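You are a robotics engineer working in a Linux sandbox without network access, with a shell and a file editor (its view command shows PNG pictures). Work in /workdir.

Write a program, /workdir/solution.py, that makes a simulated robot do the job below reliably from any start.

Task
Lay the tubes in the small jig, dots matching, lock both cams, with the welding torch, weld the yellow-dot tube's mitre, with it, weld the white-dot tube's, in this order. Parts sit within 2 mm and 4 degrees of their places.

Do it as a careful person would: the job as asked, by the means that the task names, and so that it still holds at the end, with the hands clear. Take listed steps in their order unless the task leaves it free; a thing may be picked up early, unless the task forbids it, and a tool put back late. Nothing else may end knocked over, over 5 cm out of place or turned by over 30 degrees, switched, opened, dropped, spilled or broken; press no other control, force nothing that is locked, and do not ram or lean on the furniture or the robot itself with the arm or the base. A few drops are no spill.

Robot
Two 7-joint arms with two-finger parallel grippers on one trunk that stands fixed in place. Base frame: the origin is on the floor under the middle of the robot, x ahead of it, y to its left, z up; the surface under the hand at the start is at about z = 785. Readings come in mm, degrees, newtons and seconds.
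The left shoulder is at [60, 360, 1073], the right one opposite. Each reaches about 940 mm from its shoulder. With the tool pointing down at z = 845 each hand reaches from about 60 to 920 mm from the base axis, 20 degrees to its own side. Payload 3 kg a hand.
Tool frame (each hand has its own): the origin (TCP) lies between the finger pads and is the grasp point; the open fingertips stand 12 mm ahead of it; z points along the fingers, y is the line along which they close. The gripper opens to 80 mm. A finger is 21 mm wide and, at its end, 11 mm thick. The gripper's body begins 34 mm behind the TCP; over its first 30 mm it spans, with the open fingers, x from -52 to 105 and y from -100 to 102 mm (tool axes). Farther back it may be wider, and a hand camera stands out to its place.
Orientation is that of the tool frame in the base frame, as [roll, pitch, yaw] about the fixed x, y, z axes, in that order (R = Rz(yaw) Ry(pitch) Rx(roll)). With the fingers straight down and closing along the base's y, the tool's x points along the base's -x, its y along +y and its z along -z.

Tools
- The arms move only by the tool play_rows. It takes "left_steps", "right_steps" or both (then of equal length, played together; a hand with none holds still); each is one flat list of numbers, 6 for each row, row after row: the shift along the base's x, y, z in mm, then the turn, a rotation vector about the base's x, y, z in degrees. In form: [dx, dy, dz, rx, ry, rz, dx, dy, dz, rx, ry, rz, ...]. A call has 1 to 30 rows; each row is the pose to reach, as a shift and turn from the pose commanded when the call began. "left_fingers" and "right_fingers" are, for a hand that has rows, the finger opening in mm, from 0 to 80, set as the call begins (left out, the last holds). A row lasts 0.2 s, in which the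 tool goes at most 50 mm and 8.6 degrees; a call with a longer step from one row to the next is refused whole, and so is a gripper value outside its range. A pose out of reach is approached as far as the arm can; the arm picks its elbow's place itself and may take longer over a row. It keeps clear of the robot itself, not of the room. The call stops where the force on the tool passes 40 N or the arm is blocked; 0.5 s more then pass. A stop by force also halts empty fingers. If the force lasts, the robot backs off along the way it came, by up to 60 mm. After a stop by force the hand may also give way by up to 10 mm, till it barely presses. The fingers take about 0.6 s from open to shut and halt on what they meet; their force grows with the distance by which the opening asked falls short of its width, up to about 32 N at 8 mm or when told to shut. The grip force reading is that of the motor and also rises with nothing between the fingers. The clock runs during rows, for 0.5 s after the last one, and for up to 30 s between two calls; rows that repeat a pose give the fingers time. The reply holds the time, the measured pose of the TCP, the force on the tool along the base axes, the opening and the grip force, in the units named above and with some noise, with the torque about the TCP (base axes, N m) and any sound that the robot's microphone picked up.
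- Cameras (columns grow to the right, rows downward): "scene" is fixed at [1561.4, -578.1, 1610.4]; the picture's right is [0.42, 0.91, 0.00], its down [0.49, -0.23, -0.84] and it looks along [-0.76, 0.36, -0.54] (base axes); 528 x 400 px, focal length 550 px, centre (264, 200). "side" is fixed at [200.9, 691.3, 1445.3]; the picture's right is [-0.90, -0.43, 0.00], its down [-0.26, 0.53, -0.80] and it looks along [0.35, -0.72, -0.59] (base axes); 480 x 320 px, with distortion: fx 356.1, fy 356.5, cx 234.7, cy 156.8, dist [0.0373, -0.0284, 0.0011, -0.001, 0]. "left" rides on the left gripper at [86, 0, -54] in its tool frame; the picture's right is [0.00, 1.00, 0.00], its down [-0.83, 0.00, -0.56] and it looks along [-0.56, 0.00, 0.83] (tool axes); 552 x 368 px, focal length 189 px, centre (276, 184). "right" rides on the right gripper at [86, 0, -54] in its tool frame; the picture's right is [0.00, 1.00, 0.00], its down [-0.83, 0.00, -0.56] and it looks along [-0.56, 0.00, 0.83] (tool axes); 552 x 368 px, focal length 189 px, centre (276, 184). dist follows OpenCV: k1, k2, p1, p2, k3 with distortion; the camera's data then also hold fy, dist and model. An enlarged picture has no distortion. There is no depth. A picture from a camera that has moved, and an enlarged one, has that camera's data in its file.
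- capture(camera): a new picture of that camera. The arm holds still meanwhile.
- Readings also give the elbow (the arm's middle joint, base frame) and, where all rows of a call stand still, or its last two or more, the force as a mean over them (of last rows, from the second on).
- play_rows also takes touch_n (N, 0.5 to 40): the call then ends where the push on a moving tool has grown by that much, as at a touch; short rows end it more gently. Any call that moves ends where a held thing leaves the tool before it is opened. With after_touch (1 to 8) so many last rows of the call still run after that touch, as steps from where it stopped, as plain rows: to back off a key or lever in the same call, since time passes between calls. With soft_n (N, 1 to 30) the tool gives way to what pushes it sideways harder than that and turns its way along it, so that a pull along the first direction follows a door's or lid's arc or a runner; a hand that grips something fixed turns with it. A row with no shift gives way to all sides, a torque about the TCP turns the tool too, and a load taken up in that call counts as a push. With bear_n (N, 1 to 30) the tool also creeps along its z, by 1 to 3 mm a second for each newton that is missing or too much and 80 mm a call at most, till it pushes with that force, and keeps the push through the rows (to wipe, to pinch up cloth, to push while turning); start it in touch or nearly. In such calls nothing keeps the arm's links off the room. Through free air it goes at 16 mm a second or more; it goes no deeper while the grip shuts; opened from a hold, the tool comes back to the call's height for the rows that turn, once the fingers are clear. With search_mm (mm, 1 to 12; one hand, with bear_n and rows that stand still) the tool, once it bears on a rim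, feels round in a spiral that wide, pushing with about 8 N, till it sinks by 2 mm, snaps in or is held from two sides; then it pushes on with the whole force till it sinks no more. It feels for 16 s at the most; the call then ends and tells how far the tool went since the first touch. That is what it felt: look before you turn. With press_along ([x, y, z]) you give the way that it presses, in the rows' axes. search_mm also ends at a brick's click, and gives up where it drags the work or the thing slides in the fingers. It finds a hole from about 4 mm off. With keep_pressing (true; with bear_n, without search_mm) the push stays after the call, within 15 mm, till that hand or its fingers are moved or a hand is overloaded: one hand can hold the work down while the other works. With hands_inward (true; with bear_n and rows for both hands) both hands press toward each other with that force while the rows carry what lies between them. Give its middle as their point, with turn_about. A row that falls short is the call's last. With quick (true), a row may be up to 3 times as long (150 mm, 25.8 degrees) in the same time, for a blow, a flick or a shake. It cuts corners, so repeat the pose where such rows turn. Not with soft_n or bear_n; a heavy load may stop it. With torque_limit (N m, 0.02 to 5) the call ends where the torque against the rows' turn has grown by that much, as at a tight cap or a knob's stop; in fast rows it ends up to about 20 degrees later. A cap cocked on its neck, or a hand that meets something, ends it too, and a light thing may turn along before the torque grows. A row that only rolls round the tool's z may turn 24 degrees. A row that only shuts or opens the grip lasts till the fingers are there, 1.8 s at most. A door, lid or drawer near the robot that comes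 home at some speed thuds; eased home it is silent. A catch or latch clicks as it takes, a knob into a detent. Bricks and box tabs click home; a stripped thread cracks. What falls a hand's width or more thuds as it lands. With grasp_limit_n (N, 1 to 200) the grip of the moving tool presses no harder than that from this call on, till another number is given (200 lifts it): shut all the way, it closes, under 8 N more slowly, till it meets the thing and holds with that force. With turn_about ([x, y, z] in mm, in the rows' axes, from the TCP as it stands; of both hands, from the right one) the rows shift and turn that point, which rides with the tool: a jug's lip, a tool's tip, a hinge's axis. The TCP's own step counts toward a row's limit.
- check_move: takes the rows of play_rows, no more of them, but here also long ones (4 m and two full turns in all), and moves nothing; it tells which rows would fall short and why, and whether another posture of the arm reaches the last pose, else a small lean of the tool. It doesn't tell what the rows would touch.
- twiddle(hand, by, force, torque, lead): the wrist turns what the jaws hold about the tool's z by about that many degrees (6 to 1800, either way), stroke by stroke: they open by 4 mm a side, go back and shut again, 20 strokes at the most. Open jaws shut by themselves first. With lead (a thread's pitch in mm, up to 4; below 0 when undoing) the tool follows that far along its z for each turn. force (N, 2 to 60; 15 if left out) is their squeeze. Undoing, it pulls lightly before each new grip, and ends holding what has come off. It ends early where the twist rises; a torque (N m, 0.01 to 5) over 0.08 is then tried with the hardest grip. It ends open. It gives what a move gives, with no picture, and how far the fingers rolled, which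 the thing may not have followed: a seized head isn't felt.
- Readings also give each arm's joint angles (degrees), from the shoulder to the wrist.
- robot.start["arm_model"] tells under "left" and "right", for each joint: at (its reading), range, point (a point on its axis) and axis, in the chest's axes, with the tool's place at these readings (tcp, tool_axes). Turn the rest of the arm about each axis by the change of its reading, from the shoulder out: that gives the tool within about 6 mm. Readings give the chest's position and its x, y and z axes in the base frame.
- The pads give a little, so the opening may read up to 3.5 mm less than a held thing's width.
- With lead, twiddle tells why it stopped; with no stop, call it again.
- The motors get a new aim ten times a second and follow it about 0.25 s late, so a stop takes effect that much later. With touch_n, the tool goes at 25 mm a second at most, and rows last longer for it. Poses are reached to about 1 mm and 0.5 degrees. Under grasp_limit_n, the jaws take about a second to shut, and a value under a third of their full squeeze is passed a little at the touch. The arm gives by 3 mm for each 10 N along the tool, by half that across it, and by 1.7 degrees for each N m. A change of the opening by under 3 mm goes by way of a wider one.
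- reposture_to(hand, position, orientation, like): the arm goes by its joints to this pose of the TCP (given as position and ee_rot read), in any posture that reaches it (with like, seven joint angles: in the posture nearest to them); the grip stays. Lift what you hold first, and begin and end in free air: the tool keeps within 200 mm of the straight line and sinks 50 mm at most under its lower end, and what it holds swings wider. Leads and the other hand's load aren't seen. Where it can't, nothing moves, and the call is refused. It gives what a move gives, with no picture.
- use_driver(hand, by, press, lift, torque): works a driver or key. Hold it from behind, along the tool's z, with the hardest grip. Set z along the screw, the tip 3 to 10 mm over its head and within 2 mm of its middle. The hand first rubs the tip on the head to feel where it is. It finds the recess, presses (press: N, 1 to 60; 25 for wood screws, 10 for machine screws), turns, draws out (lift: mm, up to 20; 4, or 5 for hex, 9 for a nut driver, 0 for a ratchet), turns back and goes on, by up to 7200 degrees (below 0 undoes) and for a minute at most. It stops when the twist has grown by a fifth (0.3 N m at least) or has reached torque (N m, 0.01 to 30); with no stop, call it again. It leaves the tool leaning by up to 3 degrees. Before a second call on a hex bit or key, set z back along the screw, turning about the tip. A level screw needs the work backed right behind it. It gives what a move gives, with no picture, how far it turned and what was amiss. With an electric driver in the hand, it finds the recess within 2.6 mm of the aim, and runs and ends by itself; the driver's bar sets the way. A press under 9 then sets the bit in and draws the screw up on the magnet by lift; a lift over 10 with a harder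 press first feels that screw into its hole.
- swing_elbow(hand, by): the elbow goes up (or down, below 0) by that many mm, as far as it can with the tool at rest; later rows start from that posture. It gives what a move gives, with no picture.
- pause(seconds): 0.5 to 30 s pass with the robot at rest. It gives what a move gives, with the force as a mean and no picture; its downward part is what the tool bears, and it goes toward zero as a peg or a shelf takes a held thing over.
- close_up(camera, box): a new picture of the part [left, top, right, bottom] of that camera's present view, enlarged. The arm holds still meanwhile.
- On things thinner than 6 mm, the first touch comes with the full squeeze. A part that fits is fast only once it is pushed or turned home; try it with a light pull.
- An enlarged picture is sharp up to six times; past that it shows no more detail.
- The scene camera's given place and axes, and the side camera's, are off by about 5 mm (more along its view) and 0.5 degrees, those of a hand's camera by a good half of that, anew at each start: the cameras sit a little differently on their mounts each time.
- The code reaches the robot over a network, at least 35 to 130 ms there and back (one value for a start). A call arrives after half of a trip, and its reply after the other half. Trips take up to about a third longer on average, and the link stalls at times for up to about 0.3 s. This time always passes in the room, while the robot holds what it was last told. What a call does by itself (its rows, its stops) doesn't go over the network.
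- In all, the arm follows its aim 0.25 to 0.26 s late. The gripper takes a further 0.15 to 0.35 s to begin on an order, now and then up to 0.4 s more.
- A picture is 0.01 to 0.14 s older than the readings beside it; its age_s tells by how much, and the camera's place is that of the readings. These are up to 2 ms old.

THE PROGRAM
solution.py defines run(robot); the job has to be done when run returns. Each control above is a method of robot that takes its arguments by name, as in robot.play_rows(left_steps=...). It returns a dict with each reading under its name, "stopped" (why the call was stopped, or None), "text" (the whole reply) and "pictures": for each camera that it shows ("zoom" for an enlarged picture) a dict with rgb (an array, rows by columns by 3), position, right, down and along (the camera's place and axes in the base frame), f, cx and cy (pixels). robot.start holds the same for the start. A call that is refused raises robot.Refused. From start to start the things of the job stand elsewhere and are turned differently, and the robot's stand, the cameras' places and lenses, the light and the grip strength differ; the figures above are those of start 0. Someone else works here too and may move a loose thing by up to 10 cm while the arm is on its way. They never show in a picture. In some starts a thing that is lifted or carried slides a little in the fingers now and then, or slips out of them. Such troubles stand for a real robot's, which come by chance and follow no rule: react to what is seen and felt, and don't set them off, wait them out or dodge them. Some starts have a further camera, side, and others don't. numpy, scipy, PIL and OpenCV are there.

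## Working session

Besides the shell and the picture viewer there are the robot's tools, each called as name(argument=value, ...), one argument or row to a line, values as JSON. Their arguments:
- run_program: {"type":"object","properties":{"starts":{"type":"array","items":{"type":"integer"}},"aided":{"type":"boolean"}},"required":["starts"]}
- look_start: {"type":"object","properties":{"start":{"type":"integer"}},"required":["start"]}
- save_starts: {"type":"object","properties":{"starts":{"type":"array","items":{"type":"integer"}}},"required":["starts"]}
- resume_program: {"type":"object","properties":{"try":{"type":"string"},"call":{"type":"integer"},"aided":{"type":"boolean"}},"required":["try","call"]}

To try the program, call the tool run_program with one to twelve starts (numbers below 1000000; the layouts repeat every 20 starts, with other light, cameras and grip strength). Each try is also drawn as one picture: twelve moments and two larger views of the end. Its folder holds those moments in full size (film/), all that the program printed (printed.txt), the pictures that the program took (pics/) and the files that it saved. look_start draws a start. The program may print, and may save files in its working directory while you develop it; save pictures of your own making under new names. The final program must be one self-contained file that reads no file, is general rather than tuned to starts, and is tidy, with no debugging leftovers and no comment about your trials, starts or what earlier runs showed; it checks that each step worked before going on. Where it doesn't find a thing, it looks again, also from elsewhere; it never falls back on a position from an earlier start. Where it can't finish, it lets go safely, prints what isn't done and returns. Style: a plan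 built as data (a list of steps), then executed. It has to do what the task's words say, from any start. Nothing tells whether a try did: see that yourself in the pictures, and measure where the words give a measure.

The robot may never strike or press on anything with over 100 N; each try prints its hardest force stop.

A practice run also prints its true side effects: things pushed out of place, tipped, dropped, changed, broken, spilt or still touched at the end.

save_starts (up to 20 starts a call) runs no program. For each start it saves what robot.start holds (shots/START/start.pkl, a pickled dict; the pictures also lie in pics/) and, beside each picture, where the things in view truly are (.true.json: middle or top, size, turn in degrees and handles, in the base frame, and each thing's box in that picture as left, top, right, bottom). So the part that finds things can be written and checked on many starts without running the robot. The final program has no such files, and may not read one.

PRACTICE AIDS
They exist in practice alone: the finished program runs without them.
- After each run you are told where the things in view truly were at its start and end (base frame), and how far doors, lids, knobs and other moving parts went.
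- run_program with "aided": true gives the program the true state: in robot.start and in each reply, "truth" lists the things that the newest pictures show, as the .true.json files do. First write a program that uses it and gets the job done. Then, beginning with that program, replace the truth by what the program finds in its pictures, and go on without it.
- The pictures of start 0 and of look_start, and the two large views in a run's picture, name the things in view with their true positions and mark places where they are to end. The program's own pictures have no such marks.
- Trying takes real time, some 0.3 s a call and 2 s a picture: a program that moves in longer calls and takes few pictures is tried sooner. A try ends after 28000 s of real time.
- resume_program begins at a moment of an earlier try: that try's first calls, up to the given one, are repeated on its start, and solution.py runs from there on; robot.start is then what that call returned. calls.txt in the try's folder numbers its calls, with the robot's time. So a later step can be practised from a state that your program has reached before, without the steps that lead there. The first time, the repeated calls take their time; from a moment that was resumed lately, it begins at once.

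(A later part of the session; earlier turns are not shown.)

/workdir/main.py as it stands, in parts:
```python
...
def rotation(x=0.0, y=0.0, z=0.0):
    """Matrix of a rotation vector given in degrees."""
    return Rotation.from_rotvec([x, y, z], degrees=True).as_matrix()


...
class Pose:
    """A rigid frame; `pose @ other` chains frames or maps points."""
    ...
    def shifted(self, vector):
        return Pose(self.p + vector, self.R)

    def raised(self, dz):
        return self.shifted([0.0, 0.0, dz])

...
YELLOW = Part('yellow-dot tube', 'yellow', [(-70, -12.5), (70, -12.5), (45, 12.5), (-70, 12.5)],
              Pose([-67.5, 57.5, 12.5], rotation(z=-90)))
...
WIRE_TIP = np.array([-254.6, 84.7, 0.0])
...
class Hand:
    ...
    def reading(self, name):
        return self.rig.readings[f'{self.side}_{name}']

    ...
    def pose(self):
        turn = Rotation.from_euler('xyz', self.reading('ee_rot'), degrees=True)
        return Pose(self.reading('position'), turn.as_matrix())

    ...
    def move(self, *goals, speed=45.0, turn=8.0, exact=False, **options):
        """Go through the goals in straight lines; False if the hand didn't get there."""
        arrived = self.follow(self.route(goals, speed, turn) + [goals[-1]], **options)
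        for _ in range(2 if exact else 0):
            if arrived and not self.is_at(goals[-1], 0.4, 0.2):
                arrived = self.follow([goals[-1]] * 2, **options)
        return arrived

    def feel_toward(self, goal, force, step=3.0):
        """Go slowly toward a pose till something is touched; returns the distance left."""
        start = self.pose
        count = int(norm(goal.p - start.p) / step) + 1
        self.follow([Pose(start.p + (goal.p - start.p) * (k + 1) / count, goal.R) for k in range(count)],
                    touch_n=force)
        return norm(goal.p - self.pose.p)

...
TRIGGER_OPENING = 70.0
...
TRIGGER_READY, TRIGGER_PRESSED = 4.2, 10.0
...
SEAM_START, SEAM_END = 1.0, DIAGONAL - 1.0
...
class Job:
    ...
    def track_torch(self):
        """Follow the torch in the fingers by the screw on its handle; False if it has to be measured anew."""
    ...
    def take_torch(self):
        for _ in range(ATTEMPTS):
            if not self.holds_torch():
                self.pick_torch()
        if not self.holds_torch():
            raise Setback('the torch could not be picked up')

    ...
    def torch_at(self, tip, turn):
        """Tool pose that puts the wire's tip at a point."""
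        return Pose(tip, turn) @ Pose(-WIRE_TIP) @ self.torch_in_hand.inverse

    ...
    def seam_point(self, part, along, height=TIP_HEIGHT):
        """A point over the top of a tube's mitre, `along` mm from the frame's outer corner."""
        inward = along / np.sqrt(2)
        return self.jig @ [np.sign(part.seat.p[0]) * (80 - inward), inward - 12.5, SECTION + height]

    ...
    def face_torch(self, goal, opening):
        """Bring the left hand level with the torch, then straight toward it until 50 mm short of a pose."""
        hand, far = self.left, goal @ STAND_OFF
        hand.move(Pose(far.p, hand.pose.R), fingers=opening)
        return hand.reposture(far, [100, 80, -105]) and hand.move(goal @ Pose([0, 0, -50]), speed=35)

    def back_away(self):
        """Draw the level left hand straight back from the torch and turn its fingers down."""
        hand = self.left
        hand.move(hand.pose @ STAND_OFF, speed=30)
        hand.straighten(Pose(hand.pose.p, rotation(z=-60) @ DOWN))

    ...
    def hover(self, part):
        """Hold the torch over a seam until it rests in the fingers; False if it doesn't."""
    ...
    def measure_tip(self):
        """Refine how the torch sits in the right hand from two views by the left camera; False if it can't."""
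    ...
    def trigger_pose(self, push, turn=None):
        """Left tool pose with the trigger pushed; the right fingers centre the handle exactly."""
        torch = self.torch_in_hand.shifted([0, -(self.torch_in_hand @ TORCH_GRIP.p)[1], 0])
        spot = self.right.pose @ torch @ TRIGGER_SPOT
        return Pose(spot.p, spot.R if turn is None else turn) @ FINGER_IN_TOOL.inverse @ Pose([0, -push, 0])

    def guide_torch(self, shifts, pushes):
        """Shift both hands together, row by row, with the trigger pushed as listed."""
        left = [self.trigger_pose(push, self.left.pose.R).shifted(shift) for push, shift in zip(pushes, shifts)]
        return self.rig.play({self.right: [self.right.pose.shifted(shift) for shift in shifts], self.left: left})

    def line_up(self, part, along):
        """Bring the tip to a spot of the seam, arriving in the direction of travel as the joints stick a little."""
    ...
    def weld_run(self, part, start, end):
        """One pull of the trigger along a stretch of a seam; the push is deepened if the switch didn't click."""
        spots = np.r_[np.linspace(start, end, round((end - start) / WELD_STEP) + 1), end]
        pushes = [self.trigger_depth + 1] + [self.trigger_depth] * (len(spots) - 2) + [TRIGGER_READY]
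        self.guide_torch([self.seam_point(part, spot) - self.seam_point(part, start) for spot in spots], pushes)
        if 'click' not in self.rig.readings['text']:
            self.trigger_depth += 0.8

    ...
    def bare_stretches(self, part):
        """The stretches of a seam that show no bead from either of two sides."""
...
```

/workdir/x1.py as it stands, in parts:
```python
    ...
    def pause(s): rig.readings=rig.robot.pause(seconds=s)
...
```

View /workdir/v/m.png

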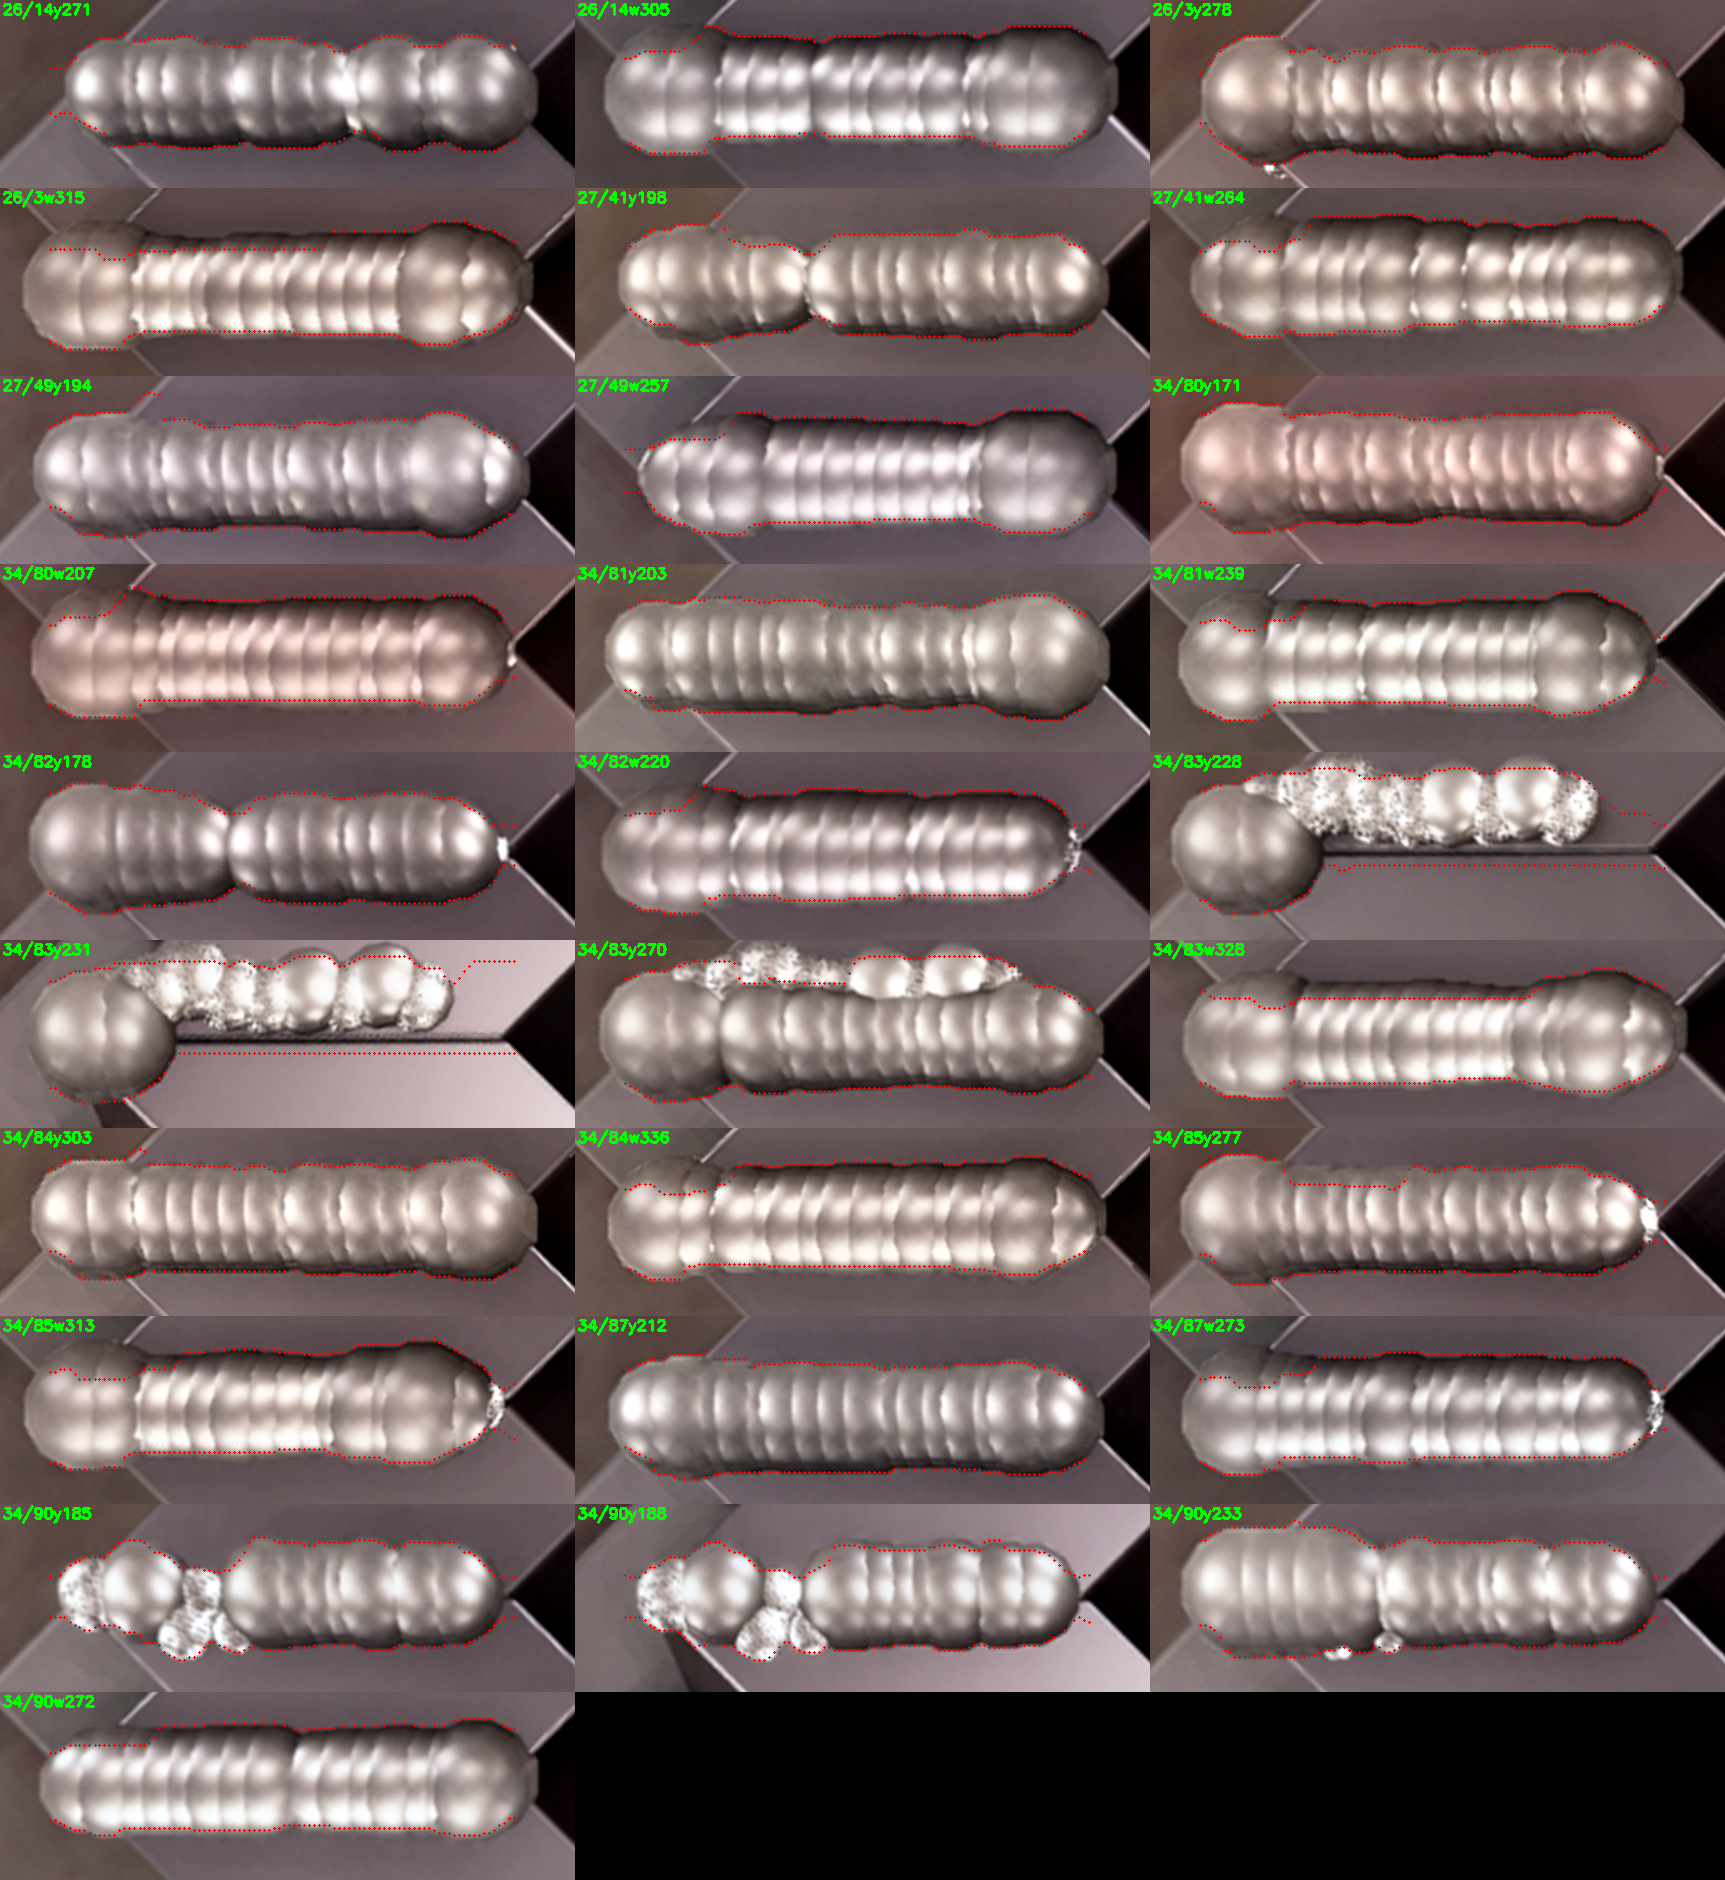

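```bash
cd /workdir && cat t33.py; python3 t33.py '034_*'; python3 t33.py '027_*'; cat src/e_torch.py
```

```text
import glob,re,sys,numpy as np
np.set_printoptions(precision=1,suppress=True,linewidth=200)
num=lambda s:np.array([float(x) for x in re.findall(r'-?\d+\.?\d*(?:e-?\d+)?',s)])
for r in sorted(glob.glob('runs/'+sys.argv[1])):
    try: L=[re.sub(r' +',' ',l.strip()) for l in open(r+'/log.txt')]
    except: continue
    tips=[]; T=None
    for i,l in enumerate(L):
        if 'tip in hand' in l:
            t=num(l[l.index('tip in hand'):]); tips=[t] if l.startswith('< measure_tip') else tips+[t]
        if l.startswith('#') and '(r ' in l and '(l ' in l: T=num(re.findall(r'T \[[^]]*\]',l)[1]); FL=num(re.findall(r'F \([^)]*\)',l)[0])
        if l.startswith('> weld_run'):
            m=L[i+1]; T2=num(re.findall(r'T \[[^]]*\]',m)[1]); nx=next((x for x in L[i:] if 'tip in hand' in x),None)
            hv=next((x for x in L[i::-1] if x.startswith('#') and '(r ' in x and '(l ' not in x),None)
            d=num(nx[nx.index('tip in hand'):])[:3]-tips[-1][:3] if nx else None
            print(r[5:].replace('_start','/'),l[11],'twist %.1f'%tips[-1][7],'creep z',np.diff([t[2] for t in tips]),'after',d,'Ty %.2f %.2f %.2f'%(num(re.findall(r'T \[[^]]*\]',hv)[0])[1],T[1],T2[1]),'gap',num(m[m.rindex('gap'):])[0])
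034/80 y twist 2.0 creep z [-0.4 -0. ] after [ 0.1  0.1 -0.6] Ty 0.03 0.03 0.07 gap 34.6
034/80 w twist 1.7 creep z [-0.1 -0.  -0. ] after None Ty 0.04 0.01 -0.01 gap 34.6
034/81 y twist 7.6 creep z [0. 0. 0. 0.] after [-0.1  0.1  0.6] Ty -0.00 0.01 -0.05 gap 34.7
034/81 w twist 7.9 creep z [ 0.2  0.1 -0. ] after None Ty -0.02 -0.01 0.00 gap 34.7
034/82 y twist 3.9 creep z [-0.1 -0.1 -0.1 -0. ] after [ 0.1  0.2 -0.8] Ty -0.00 0.03 -0.02 gap 35.0
034/82 w twist 3.9 creep z [ 0.1 -0.   0.   0.1  0.1] after None Ty -0.05 -0.01 -0.01 gap 35.0
034/83 y twist 2.8 creep z [-0.8 -2.4 -1.2 -0.5 -0.2] after [ 0.7  1.2 -6. ] Ty 0.02 0.01 0.04 gap 35.0
034/83 y twist 1.6 creep z [-0.1 -0.  -0.   0. ] after [ 0.   0.1 -0.2] Ty -0.05 -0.02 -0.05 gap 35.0
034/83 w twist 7.8 creep z [0.8 0.1 0.1 0.1] after None Ty -0.11 -0.13 -0.13 gap 35.0
034/84 y twist -5.0 creep z [ 0.1 -0.   0. ] after [0.1 0.2 0.2] Ty 0.01 -0.02 0.02 gap 34.8
034/84 w twist -4.9 creep z [ 0. -0.] after None Ty 0.03 0.00 -0.01 gap 34.8
034/85 y twist 3.0 creep z [-0.8 -0.2 -0.2 -2.2 -0.4 -0.1 -0.2] after [ 0.3  0.6 -1.8] Ty -0.00 0.00 0.00 gap 35.0
034/85 w twist 2.7 creep z [-0.5 -0.2 -0.2] after None Ty 0.05 0.03 -0.00 gap 34.7
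034/87 y twist -3.2 creep z [-0.1 -0.3 -0. ] after [ 0.   0.2 -0.5] Ty 0.03 -0.01 -0.04 gap 35.2
034/87 w twist -5.5 creep z [-0. -0.] after None Ty 0.03 -0.01 0.03 gap 35.1
034/90 y twist -3.8 creep z [-0.2 -0.1 -0.  -0.  -0.1] after [-0.  -0.1 -0.4] Ty 0.01 0.04 0.02 gap 34.9
034/90 y twist -3.7 creep z [-0.1  0.  -0. ] after [0. 0. 0.] Ty 0.00 -0.01 -0.03 gap 34.9
034/90 y twist -3.7 creep z [-0.1  0.  -0.   0.  -0.   0. ] after [-0.  -0.  -0.3] Ty 0.00 -0.04 0.00 gap 34.9
034/90 w twist -4.0 creep z [ 0.  -0.1 -0.  -0. ] after None Ty 0.02 0.01 0.04 gap 34.9
027/41 y twist 7.8 creep z [-0.4 -0.1] after [0.  0.1 0. ] Ty -0.02 0.01 -0.04 gap 34.9
027/41 w twist 8.4 creep z [0.3 0.2 0.1] after [-0.   0.   0.1] Ty -0.04 -0.04 -0.03 gap 34.9
027/49 y twist 14.5 creep z [ 0.1  0.1 -0.1] after [0.  0.1 0. ] Ty 0.02 0.02 0.04 gap 34.6
027/49 w twist 14.2 creep z [ 0.2  0.1 -0.1] after [ 0.  0. -0.] Ty 0.08 0.10 0.08 gap 34.6
027/50 y twist -6.6 creep z [-0.1  0.  -0. ] after [ 0.   0.1 -0. ] Ty 0.02 -0.01 -0.01 gap 34.9
027/50 w twist -7.2 creep z [-0.1 -0. ] after [-0. -0. -0.] Ty -0.01 0.03 -0.03 gap 34.9
027/50 w twist -6.9 creep z [ 0. -0. -0.] after None Ty -0.01 0.01 0.02 gap 34.9


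# ---------------------------------------------------------------- the torch

class Rods:
    """Round bodies, each a chain of (x, y, radius) in the plane z = 0, with rims that show as edges."""

    def __init__(self, chains, rims=(), spacing=3.0):
        rows = []
        for chain in chains:
            for start, end in zip(np.array(chain[:-1]), np.array(chain[1:])):
                length = norm(end[:2] - start[:2])
                count = max(1, round(length / spacing))
                rows += [np.r_[start + (end - start) * (k + 0.5) / count, (end - start) / length]
                         for k in range(count)]
        x, y, self.radii, dx, dy, self.tapers = np.array(rows).T
        self.centres, self.axes = np.c_[x, y, 0 * x], np.c_[dx, dy, 0 * x]
        rows = []
        for (x, y, radius), facing in rims:
            axis = np.r_[facing, 0.0]
            for angle in range(0, 360, 20):
                spoke = rotation(*(unit(axis) * angle))[:, 2]
                rows.append(([x, y, 0] + radius * spoke, np.cross(unit(axis), spoke), spoke, axis))
        self.rims = np.moveaxis(np.array(rows), 1, 0)

    def outline(self, eye):
        """Points and directions of the silhouette and the rims as they show from `eye`."""
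        sight = eye - self.centres
        side = np.cross(self.axes, sight)
        offside = np.linalg.norm(side, axis=1, keepdims=True)
        toward = np.cross(side, self.axes) / offside
        lean = np.clip((self.radii + self.tapers * (sight * self.axes).sum(1))[:, None] / offside, -1, 1)
        normals = [lean * toward + sign * np.sqrt(1 - lean ** 2) * side / offside for sign in (1, -1)]
        points, tangents, spokes, ends = self.rims
        sight = unit(eye - points)
        shown = np.maximum((sight * spokes).sum(1), (sight * ends).sum(1)) > 0.1
        return (np.vstack([self.centres + n * self.radii[:, None] for n in normals] + [points[shown]]),
                np.vstack([self.axes + n * self.tapers[:, None] for n in normals] + [tangents[shown]]))


# The torch's frame: the origin is the handle's middle, x points to the cable, y to the trigger.
BEND = 50.0
NOZZLE_AXIS = rotation(z=-BEND) @ [-1.0, 0.0, 0.0]
WIRE_TIP = np.array([-254.6, 84.7, 0.0])
HANDLE_RADIUS = 18.5
SCREW = np.array([-59.7, 0.0, -HANDLE_RADIUS])
SCREW_RADIUS = 2.3


def on_nozzle(behind_tip, radius):
    return (*(WIRE_TIP - behind_tip * NOZZLE_AXIS)[:2], radius)


HANDLE_RODS = [[(-85, 0, 10.5), (-76, 0, 16), (-45, 0, 18), (-25, 0, 16.3), (45, 0, 16.6), (62, 0, 18)],
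               [(-62, 26, 4.3), (-16, 26, 4.3)], [(-97, 0, 9.3), (-85, 0, 9.3)]]
HANDLE_RIMS = [((-97, 0, 9.3), (-1, 0)), ((-85, 0, 9.5), (1e-3, 0)), ((-14, 26, 3.5), (1, 0))]
NECK_ROD = ([(-98, 0, 6.8)]
            + [(-166 - 38 * np.sin(a), 38 - 38 * np.cos(a), 6.8) for a in np.radians(np.arange(0, 51, 10))]
            + [on_nozzle(70, 6.8)])
NOZZLE_ROD = [on_nozzle(63, 9.5), on_nozzle(26.8, 9.5), on_nozzle(10.8, 7)]
NOZZLE_RIMS = [(on_nozzle(10.8, 7), NOZZLE_AXIS[:2]), (on_nozzle(64.3, 9.5), 1e-3 * NOZZLE_AXIS[:2])]
HANDLE = Rods(HANDLE_RODS, HANDLE_RIMS)
TORCH = Rods(HANDLE_RODS + [NECK_ROD, NOZZLE_ROD], HANDLE_RIMS + NOZZLE_RIMS)
SWAN_NECK = Rods([NECK_ROD[1:], NOZZLE_ROD], NOZZLE_RIMS)
NOZZLE = Rods([NOZZLE_ROD], NOZZLE_RIMS, spacing=1.5)
TRIGGER_MIDDLE = np.array([-40.0, 25.0, 0.0])


def search_torch(views, centre, half_x, half_y):
    """Pose and match of the torch lying on the table, found by way of its red trigger."""
    step = 2.0
    grid = plane_grid([centre[0], centre[1], TABLE_Z + HANDLE_RADIUS], half_x, half_y, step)
    red = sum(tint(view.sample(view.rgb, grid), 'red') for view in views)
    red = np.maximum(cv2.GaussianBlur(red, (0, 0), 1) - cv2.GaussianBlur(red, (0, 0), 6) - 8, 0)
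    coarse, fine = ([Edges(view, blur) for view in views] for blur in (1.8, 1.0))
    found = []
    for index in peaks(cv2.GaussianBlur(red, (0, 0), 6), 8, 15):
        turns = [Pose(grid[index], rotation(z=yaw) @ rotation(x=side)) @ Pose(-TRIGGER_MIDDLE)
                 for yaw in range(0, 360, 3) for side in (0, 180)]
        for pose in sorted(turns, key=lambda pose: -match(coarse, TORCH, pose))[:2]:
            found.append(fit(coarse, TORCH, pose, (7, 4, 0, 0, 0, 3), rounds=6))
    found = [fit(fine, TORCH, pose, (3, 1.5, 0, 2, 0.3, 1)) for pose, _ in best(found, 3)]
    return max(found, key=lambda item: item[1], default=(None, 0.0))


def find_screw(view):
    """Where the bright screw head on the held torch's dark handle is, from its place and size; or None."""
    grey = view.rgb.mean(2).astype(np.float32)
    shade, found = np.log(grey + 10), []
    for radius in (6.5, 8, 10, 12.5, 15.5, 19):
        blobs = cv2.GaussianBlur(shade, (0, 0), 0.5 * radius) - cv2.GaussianBlur(shade, (0, 0), radius)
        for row, column in np.add(peaks(blobs[40:290, 230:322], 3, 15), [40, 230]):
            reach = int(1.7 * radius)
            dy, dx = np.mgrid[-reach:reach + 1, -reach:reach + 1]
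            patch, spread = grey[row + dy, column + dx], np.hypot(dx, dy) / radius
            ring = patch[(spread > 1.35) & (spread < 1.7)]
            dark, bright = np.median(ring), np.median(patch[spread < 0.7])
            cover = np.clip(2 * (patch - dark) / max(bright - dark, 1) - 0.5, 0, 1) * (spread < 1.5)
            if bright < 1.2 * np.percentile(ring, 95) + 5:
                continue
            offsets = np.c_[dx.ravel(), dy.ravel()]
            moments = np.cov(offsets.T, aweights=cover.ravel() + 1e-9, ddof=0)
            across, down = 2 * np.sqrt(np.diag(moments))
            if 0.5 < down / across < 1.3 and cover.sum() > 0.93 * np.pi * across * down:
                pixel = np.average(offsets, 0, cover.ravel()) + [column + 0.5, row + 0.5]
                ray = view.rays(pixel)
                depth = SCREW_RADIUS * view.f / (across - 0.6) / (ray @ view.pose.R[:, 2])
                found.append((np.log(bright / (dark + 5)) - abs(np.log(across / radius)), view.pose.p + depth * ray))
    return max(found, key=lambda item: item[0], default=(0, None))[1]
```

```bash
cd /workdir && cat lw.py res.py build.sh; grep -n "weld_run\|> weld_stretches" runs/034_start83/log.txt | head; awk '/> weld_stretches/{c++} c==1' runs/034_start83/log.txt | grep -v "pic \|> track" | sed 's/  */ /g' | head -32 | cut -c1-330
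```

```text
import sys,re
run,a,b=sys.argv[1],int(sys.argv[2]),int(sys.argv[3]); on=False
for l in open(f'runs/{run}/log.txt'):
    t=l.strip(); m=re.match(r'#(\d+)',t)
    if m: on=a<=int(m.group(1))<=b
    if on and not t.startswith('> track_torch') and not re.match(r'#\d+ pic',t):
        t=re.sub(r'(\.\d)0\b',r'\1',t); t=re.sub(r' +',' ',t)
        if '-q' not in sys.argv: t=re.sub(r' q \([^)]*\)','',t)
        print(t[:260])
#!/usr/bin/env python3
"""res.py RUN CALL extra.py : build solution.py that restores the job's state at that call and runs dev(job)"""
import sys,pickle,subprocess,numpy as np
run,call,extra=sys.argv[1],int(sys.argv[2]),sys.argv[3]
D=pickle.load(open(f'/workdir/runs/{run}/log.pkl','rb'))
if 'states' in D:
    st=[s for n,s in D['states'] if n<=call][-1]
else:
    L=[e for e in D['log'] if e['n']<=call+2]
    st=dict(jig=L[-1]['jig'],torch_in_hand=L[-1]['held'],mounts={e['hand']:e['mount'] for e in L},torch_rest=(np.array([621.9,-248.5,803.5]),np.array([[.795,.606,0],[.606,-.795,0],[0,0,-1.]])))
open('/tmp/res_extra.py','w').write(f'''
_STATE=_pk.loads({pickle.dumps(st,0)!r})
def _resume(robot):
    job=Job(robot); robot.n={call}
    for k,v in _STATE.items():
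        if k=='mounts':
            for h,m in v.items(): getattr(job,h).mount=m
        else: setattr(job,k,_thaw(v))
    dev(job)
_run=_resume
'''+open(extra).read())
subprocess.run(['/workdir/build.sh','/tmp/res_extra.py'])
#!/bin/bash
cd /workdir; cat src/[a-h]_*.py > main.py; cat main.py hook.py "$@" > solution.py; python3 -c "import solution"
321: > weld_stretches:yellow
350:  > weld_run:yellow
352:  < weld_run:yellow None
388: > weld_stretches:yellow
413:  > weld_run:yellow
415:  < weld_run:yellow None
479: > weld_stretches:white
504:  > weld_run:white
506:  < weld_run:white None
 > weld_stretches:yellow
 #201 343.70 play (r 8 (730.30 -223.60 1071.90) F (-0.40 -0.30 -5.80) T [0.07 0.02 0.17] gap 35.00 q (-37 49 43 85 60 86 -73)) 
 > face_torch
 #202 345.30 play (l 5 (668.70 33.10 1090.20) F (-0.60 0.20 0.20) T [-0.02 0.01 0.01] gap 70.20 q (18 21 6 89 15 63 -75)) 
 #203 347.90 repo (l 0 (668.10 32.90 1091.00) F (0.40 0.10 0.00) T [0.02 0. 0. ] gap 70.20 q (9 18 6 109 94 64 -89)) 
 #204 350.50 play (l 10 (695.90 -171.60 1054.10) F (-0.90 -0.10 0.50) T [-0.02 0.03 -0.02] gap 70.20 q (24 40 12 80 96 46 -85)) 
 < face_torch True
 #205 353.30 play (l 11 (699.70 -221.10 1045.50) F (-0.40 -0.40 0.00) T [ 0.01 0.01 -0.01] gap 70.20 q (28 48 12 69 95 41 -81)) 
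 > line_up:yellow
 < track_torch True tip in hand [266.76 -81.04 22.85] <[11.8 -0.5 0.4] [ 4.1 3.7 -179.1]>
 #208 357.50 play (l 11 (697.10 -221.60 1037.20) F (1.30 0.60 -1.20) T [-0.02 0.02 -0.07] gap 70.50 q (28 48 13 70 96 41 -82)) (r 11 (728.80 -220.70 1059.70) F (-1.00 0.60 -5.80) T [0.05 0.08 0.2 ] gap 35.00 q (-37 49 42 85 60 85 -74)) 
 < track_torch True tip in hand [267.08 -80.6 20.49] <[11.8 -0.5 0.3] [ 4. 3.2 -179. ]>
 #211 361.10 play (l 9 (698.30 -218.90 1036.80) F (1.90 -0.10 -0.70) T [ 0.01 -0.05 0.01] gap 70.60 q (28 48 13 70 96 41 -83)) (r 9 (731.70 -220.50 1058.80) F (-2.60 0.70 -5.00) T [0.06 0.04 0.25] gap 35.00 q (-36 50 42 85 60 85 -73)) 
 < track_torch True tip in hand [267.25 -80.33 19.31] <[11.8 -0.4 0.2] [ 4. 3. -179.]>
 #214 364.60 play (l 8 (699.30 -216.20 1036.60) F (0.60 0.00 0.40) T [-0.02 -0. -0.01] gap 70.40 q (27 48 13 70 95 41 -83)) (r 8 (732.00 -217.50 1060.80) F (-1.00 -0.60 -5.60) T [0.09 0.05 0.18] gap 35.00 q (-36 50 43 85 60 85 -73)) 
 < track_torch True tip in hand [267.31 -80.27 18.82] <[11.8 -0.4 0.1] [ 4. 2.9 -179. ]>
 #217 368.10 play (l 8 (698.60 -217.10 1037.50) F (1.10 -0.60 -1.20) T [ 0.03 -0.02 -0.04] gap 70.50 q (27 48 13 70 95 41 -83)) (r 8 (730.40 -217.20 1060.00) F (-1.00 -1.40 -4.30) T [0.03 0.01 0.16] gap 35.00 q (-36 50 43 85 60 85 -74)) 
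 < track_torch True tip in hand [267.33 -80.25 18.6 ] <[11.8 -0.4 0.1] [ 4. 2.8 -178.9]>
 < line_up:yellow True
 > weld_run:yellow
 #220 376.00 play (l 30 (719.80 -192.80 1034.40) F (0.30 -0.50 -1.00) T [ 0.05 -0.01 -0. ] gap 70.50 q (26 48 10 69 95 45 -81)) (r 30 (755.30 -193.90 1060.40) F (-0.50 0.60 -4.40) T [0. 0.04 0.19] gap 35.00 q (-32 54 42 78 59 83 -71)) !! heard: click
 < weld_run:yellow None
 #221 377.00 play (l 2 (722.50 -191.60 1033.70) F (0.20 -0.10 -0.60) T [ 0.03 0.03 -0. ] gap 70.30 q (26 49 10 69 95 45 -81)) 
 > back_away
 #222 380.60 play (l 15 (689.60 62.40 1078.30) F (0.20 -0.40 0.80) T [-0.01 -0.01 -0. ] gap 70.30 q (5 21 7 106 92 66 -89)) 
 #223 381.60 play (l 2 (689.60 62.30 1078.20) F (-1.00 -0.50 1.10) T [ 0.01 -0.02 -0. ] gap 70.30 q (5 21 7 106 92 66 -89)) 
 #224 384.50 repo (l 0 (689.90 62.40 1078.00) F (0.40 0.10 -0.80) T [ 0.03 -0.01 0.02] gap 70.30 q (25 27 0 79 0 73 -34)) 
 < back_away None
 #225 387.30 play (r 11 (755.80 -282.90 1108.10) F (0.20 -0.40 -6.50) T [0.02 0.06 0.18] gap 35.00 q (-38 52 42 73 58 92 -66)) 
 < weld_stretches:yellow True
 > bare_stretches:yellow
 #226 389.90 play (l 10 (600.60 -156.90 970.90) F (-0.60 -0.10 -0.20) T [ 0.02 -0.02 -0.03] gap 70.30 q (30 36 13 85 6 47 -52)) 
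```

```bash
cd /workdir && cat > x8.py <<'EOF'
def dev(job):
    part=YELLOW
    def dry(push):
        spots=np.linspace(SEAM_START,SEAM_END,29)
        job.guide_torch([job.seam_point(part,s)-job.seam_point(part,SEAM_START) for s in spots],[push]*28+[TRIGGER_READY]); job.track_torch()
    job.rig.readings=job.rig.robot.pause(seconds=8); job.track_torch()
    dry(TRIGGER_READY); job.line_up(part,SEAM_START)
    dry(TRIGGER_READY); job.line_up(part,SEAM_START)
    job.weld_run(part,SEAM_START,SEAM_END); job.track_torch()
    job.left.move(job.left.pose @ Pose([0, TRIGGER_READY, 0])); job.back_away()
    job.right.move(job.right.pose.raised(30), job.right.pose.shifted([0, -90, 50]), speed=20)
    job.bare_stretches(part)
EOF
./res.py 034_start83 219 x8.py; sed -n 215,222p runs/034_start83/calls.txt | cut -c1-100
```

```text
215 365.6 s pause
216 365.8 s capture
217 368.1 s play_rows
218 369.2 s pause
219 369.3 s capture
220 376.0 s play_rows
221 377.0 s play_rows
222 380.6 s play_rows
```

resume_program(
  try="034_start83",
  call=219,
  aided=true,
)

```text
start 83: the program ran to its end; ended at 447 s after 46 calls; force stops 1, the hardest at 53 N; side effects: none; picture: runs/036_start83/film.png
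truly, at the start (base frame, mm): mitred bar middle [680.0, 133.0, 797.0], turned -114.0 degrees; yellow-dot tube middle [576.0, 53.0, 797.0], turned -177.0 degrees; white-dot tube middle [631.0, 307.0, 797.0], turned -77.0 degrees; welding torch middle [641.0, -416.0, 801.0], turned -4.0 degrees; torch trigger middle [652.0, -396.0, 802.0], turned to -0.0 degrees (shut 0.0, open 8.0); butt joint plate middle [814.0, 290.0, 787.0], turned -90.0 degrees; gas nozzle middle [519.0, -531.0, 800.0], turned -4.0 degrees; butt joint plate middle [866.0, 290.0, 787.0], turned -90.0 degrees; yellow cam lever middle [610.0, -40.0, 811.0], turned to 90.0 degrees (shut 0.0, open 90.0); angle bracket middle [837.0, -150.0, 804.0], turned -90.0 degrees; box section offcut middle [880.0, 492.0, 812.0], turned 0.0 degrees; fillet base plate middle [820.0, -150.0, 787.0], turned -90.0 degrees; white cam lever middle [720.0, -40.0, 811.0], turned to 90.0 degrees (shut 0.0, open 90.0)
truly, at the end (base frame, mm): mitred bar middle [665.0, -188.0, 807.0], turned -90.0 degrees; yellow-dot tube middle [598.0, -125.0, 815.0], turned -89.0 degrees; white-dot tube middle [677.0, 51.0, 805.0], turned -69.0 degrees; welding torch middle [720.0, -274.0, 1033.0], turned 8.0 degrees; torch trigger middle [729.0, -276.0, 1053.0], turned to -0.0 degrees (shut 0.0, open 8.0); yellow cam lever middle [610.0, -40.0, 811.0], turned to 90.0 degrees (shut 0.0, open 90.0); gas nozzle middle [610.0, -271.0, 906.0], turned 8.0 degrees; white cam lever middle [720.0, -39.0, 811.0], turned to 87.8 degrees (shut 0.0, open 90.0); angle bracket middle [837.0, -150.0, 804.0], turned -90.0 degrees; channel offcut middle [860.0, -21.0, 810.0], turned -90.0 degrees; near clamp handle middle [1051.0, -381.0, 950.0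], turned to -0.0 degrees (shut 0.0, open 60.0); near clamp arm middle [1019.0, -381.0, 900.0], turned to 1.3 degrees (shut 0.0, open 85.0); fillet base plate middle [820.0, -150.0, 787.0], turned -90.0 degrees; channel offcut middle [860.0, 56.0, 810.0], turned -92.0 degrees; torch cable middle [1005.0, -496.0, 972.0]; near frame rail middle [996.0, -108.0, 869.0], turned -90.0 degrees
truly, parts that move: torch trigger turns from 0 (shut) to 8 (open) degrees: -0 at the start, -0 to 2.2 on the way, -0 at the end; yellow cam lever turns from 0 (shut) to 90 (open) degrees: 90 at the start, 90 to 90 on the way, 90 at the end; white cam lever turns from 0 (shut) to 90 (open) degrees: 90 at the start, 87.7 to 90 on the way, 87.8 at the end; near clamp arm turns from 0 (shut) to 85 (open) degrees: 1.3 at the start, 1.3 to 1.3 on the way, 1.3 at the end; near clamp handle turns from 0 (shut) to 60 (open) degrees: -0 at the start, -0 to -0 on the way, -0 at the end; first ram pusher slides from 0 (shut) to 25 (open) mm: 21.7 at the start, 21.7 to 21.7 on the way, 21.7 at the end
```

```bash
cd /workdir; ls runs | tail -3; python3 lw.py 036_start83 219 270 | cut -c1-250
```

```text
034_start90
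035_start82
036_start83
< track_torch True tip in hand [267.04 -80.23 22.33] <[11.8 -0.4 0.4] [ 4. 3.6 -178.9]>
#223 381.5 play (l 29 (720.7 -192.4 1036.2) F (1.6 1.3 -0.9) T [-0.01 -0.02 0.01] gap 70.2) (r 29 (755.4 -193.7 1060.6) F (-1.4 0.2 -4.4) T [0.05 0.04 0.22] gap 34.8)
< track_torch True tip in hand [267.29 -79.88 20.5 ] <[11.8 -0.4 0.3] [ 4. 3.2 -178.9]>
> line_up:yellow
< track_torch True tip in hand [267.3 -79.88 20.46] <[11.8 -0.4 0.3] [ 4. 3.2 -178.9]>
#228 388.6 play (l 19 (699.5 -215.9 1036.8) F (1.1 0.9 -0.4) T [ 0.01 -0. -0.03] gap 70.2) (r 19 (731.8 -216.2 1059.3) F (-1.5 -1.4 -3.2) T [0.07 0.08 0.2 ] gap 34.8)
< track_torch True tip in hand [267.35 -79.81 20.07] <[11.8 -0.4 0.2] [ 4. 3.1 -178.9]>
#231 392.0 play (l 8 (697.0 -215.6 1036.7) F (0.9 -1.0 -1.2) T [ 0.05 0.06 -0.03] gap 70.2) (r 8 (731.5 -216.2 1060.3) F (-1.9 0.3 -5.3) T [ 0.02 -0. 0.24] gap 34.8)
< track_torch True tip in hand [267.38 -79.76 19.81] <[11.8 -0.4 0.2] [ 4. 3.1 -178.8]>
< line_up:yellow True
#234 399.8 play (l 29 (722.7 -191.9 1036.4) F (0.2 0.7 -0.7) T [-0.02 -0.03 -0.02] gap 70.1) (r 29 (754.9 -193.3 1060.5) F (-1.1 -0.2 -5.7) T [0.11 0.01 0.17] gap 34.8)
< track_torch True tip in hand [267.44 -79.68 19.26] <[11.8 -0.4 0.2] [ 4. 3. -178.8]>
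> line_up:yellow
< track_torch True tip in hand [267.44 -79.69 19.24] <[11.8 -0.4 0.2] [ 4. 3. -178.8]>
#239 406.6 play (l 18 (698.7 -214.4 1037.6) F (0.5 0.6 -0.6) T [-0.03 0.02 -0.02] gap 70.1) (r 18 (731.2 -215.9 1060.5) F (-1.5 -1.4 -5.1) T [0.04 0.04 0.23] gap 34.8)
< track_torch True tip in hand [267.49 -79.61 18.85] <[11.8 -0.4 0.1] [ 4. 2.9 -178.8]>
#242 410.0 play (l 8 (698.7 -214.5 1037.2) F (1.8 1.7 -2.0) T [ 0. -0. -0.05] gap 70.1) (r 8 (732.0 -213.9 1060.4) F (-0.3 -0.7 -5.1) T [0.06 0.04 0.23] gap 34.8)
< track_torch True tip in hand [267.55 -79.52 18.43] <[11.8 -0.4 0.1] [ 4. 2.8 -178.8]>
#245 413.5 play (l 8 (698.2 -213.4 1036.7) F (2.0 -0.2 -1.1) T [ 0. 0.02 -0.01] gap 70.1) (r 8 (731.1 -214.0 1060.5) F (-2.4 0.5 -5.0) T [0.07 0.03 0.24] gap 34.8)
< track_torch True tip in hand [267.57 -79.5 18.22] <[11.8 -0.4 0.1] [ 4. 2.8 -178.8]>
#248 416.9 play (l 8 (698.9 -213.3 1035.4) F (1.3 -0.2 -1.7) T [ 0.03 -0.02 0.03] gap 70.1) (r 8 (732.4 -215.6 1059.0) F (-2.2 1.0 -4.8) T [ 0.01 -0.01 0.24] gap 34.8)
< track_torch True tip in hand [267.59 -79.47 18.08] <[11.8 -0.4 0.1] [ 4. 2.7 -178.8]>
#251 420.4 play (l 8 (698.0 -214.1 1035.9) F (0.3 -0.5 -1.6) T [-0.02 -0.02 0. ] gap 70.1) (r 8 (731.5 -214.1 1060.5) F (-1.2 -0.7 -4.8) T [0.06 0.02 0.23] gap 34.8)
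< track_torch True tip in hand [267.62 -79.43 17.82] <[11.8 -0.4 0. ] [ 4. 2.7 -178.8]>
< line_up:yellow True
> weld_run:yellow
#254 428.3 play (l 30 (721.6 -190.3 1038.4) F (1.6 -0.7 -1.7) T [ 0.04 0. -0.06] gap 70.1) (r 30 (754.6 -190.0 1060.9) F (-1.3 0.8 -5.4) T [ 0.02 -0.02 0.2 ] gap 34.8) !! heard: click
< weld_run:yellow None
< track_torch True tip in hand [267.69 -79.32 17.18] <[11.8 -0.4 -0. ] [ 4. 2.5 -178.8]>
#257 430.6 play (l 2 (725.4 -189.2 1037.2) F (-0.5 -0.1 -0.3) T [-0. -0.02 -0.04] gap 70.1)
> back_away
#258 434.2 play (l 15 (692.9 66.1 1078.5) F (-0.5 -1.4 -0.2) T [-0.03 0.02 0.01] gap 70.1)
#259 435.1 play (l 2 (693.0 66.0 1078.3) F (-0.1 0.7 0.0) T [ 0.02 -0.01 -0. ] gap 70.1)
#260 438.1 repo (l 0 (693.2 66.2 1078.6) F (0.0 0.6 -1.0) T [ 0. -0.02 0. ] gap 70.1)
< back_away None
#261 440.9 play (r 11 (755.1 -280.2 1108.9) F (0.7 0.1 -7.0) T [0.05 0.07 0.21] gap 34.8)
> bare_stretches:yellow
#262 443.5 play (l 10 (595.8 -159.8 971.3) F (0.0 0.3 -0.3) T [ 0. -0.02 -0.02] gap 70.1)
#265 446.8 play (l 7 (599.3 -6.7 1050.3) F (0.1 -0.3 0.3) T [-0. -0.01 -0. ] gap 70.1)
< bare_stretches:yellow ()
real s 163.63
```

```bash
cd /workdir && cat > x9.py <<'EOF'
def probe(job):
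    part=YELLOW
    def Ty(n=8):
        T=[]
        for _ in range(n):
            job.rig.readings=job.rig.robot.pause(seconds=0.5)
            T.append(np.r_[np.array(job.right.reading('ft_torque'))@job.right.pose.R,np.array(job.right.reading('wrist_force'))@job.right.pose.R])
        return np.mean(T,0),np.std(T,0)[1]
    def creep():
        b=(job.torch_in_hand@WIRE_TIP)[2]; job.track_torch(); return (job.torch_in_hand@WIRE_TIP)[2]-b
    for _ in range(4):
        job.take_torch()
        if job.hover(part) and job.measure_tip(): break
    base=(job.right.pose@job.torch_in_hand).R
    print('grip',job.right.reading('grip_force'),'twist %.1f'%job.twist)
    for dl in (0,4,-4,8):
        job.right.move(job.torch_at(job.seam_point(part,1,10),base@rotation(y=dl)),speed=10,turn=3)
        c0=creep(); T,sd=Ty(); rest=job.trigger_pose(0); cs=[]
        if job.face_torch(rest,TRIGGER_OPENING) and job.left.feel_toward(rest,5,step=5)<3:
            creep()
            for k in range(3):
                job.line_up(part,1.0) if False else None
                miss=job.seam_point(part,1,10)-job.tip; up=job.seam_point(part,7)-job.seam_point(part,1)
                job.guide_torch([*np.linspace(0*miss,miss-up,14)[1:],*np.linspace(miss-up,miss,7)[1:]],[2.0]*13+[*np.linspace(2.0,TRIGGER_READY,6)]); a=creep()
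                job.weld_run(part,SEAM_START,SEAM_END); cs.append('%.1f/%.1f'%(a,creep()))
            job.left.move(job.left.pose @ Pose([0, TRIGGER_READY, 0]))
        job.back_away(); T2,_=Ty()
        print('dl',dl,'move %.1f'%c0,'T',np.round(T,3).tolist()[:3],'Fz %.2f sd %.3f'%(T[5],sd),'back/pass',*cs,'Ty after %.3f'%T2[1],'twist %.1f'%job.twist)
PLAN=PLAN[:3]+[('probe',probe)]
EOF
./build.sh x9.py
```

```text
(no output)
```

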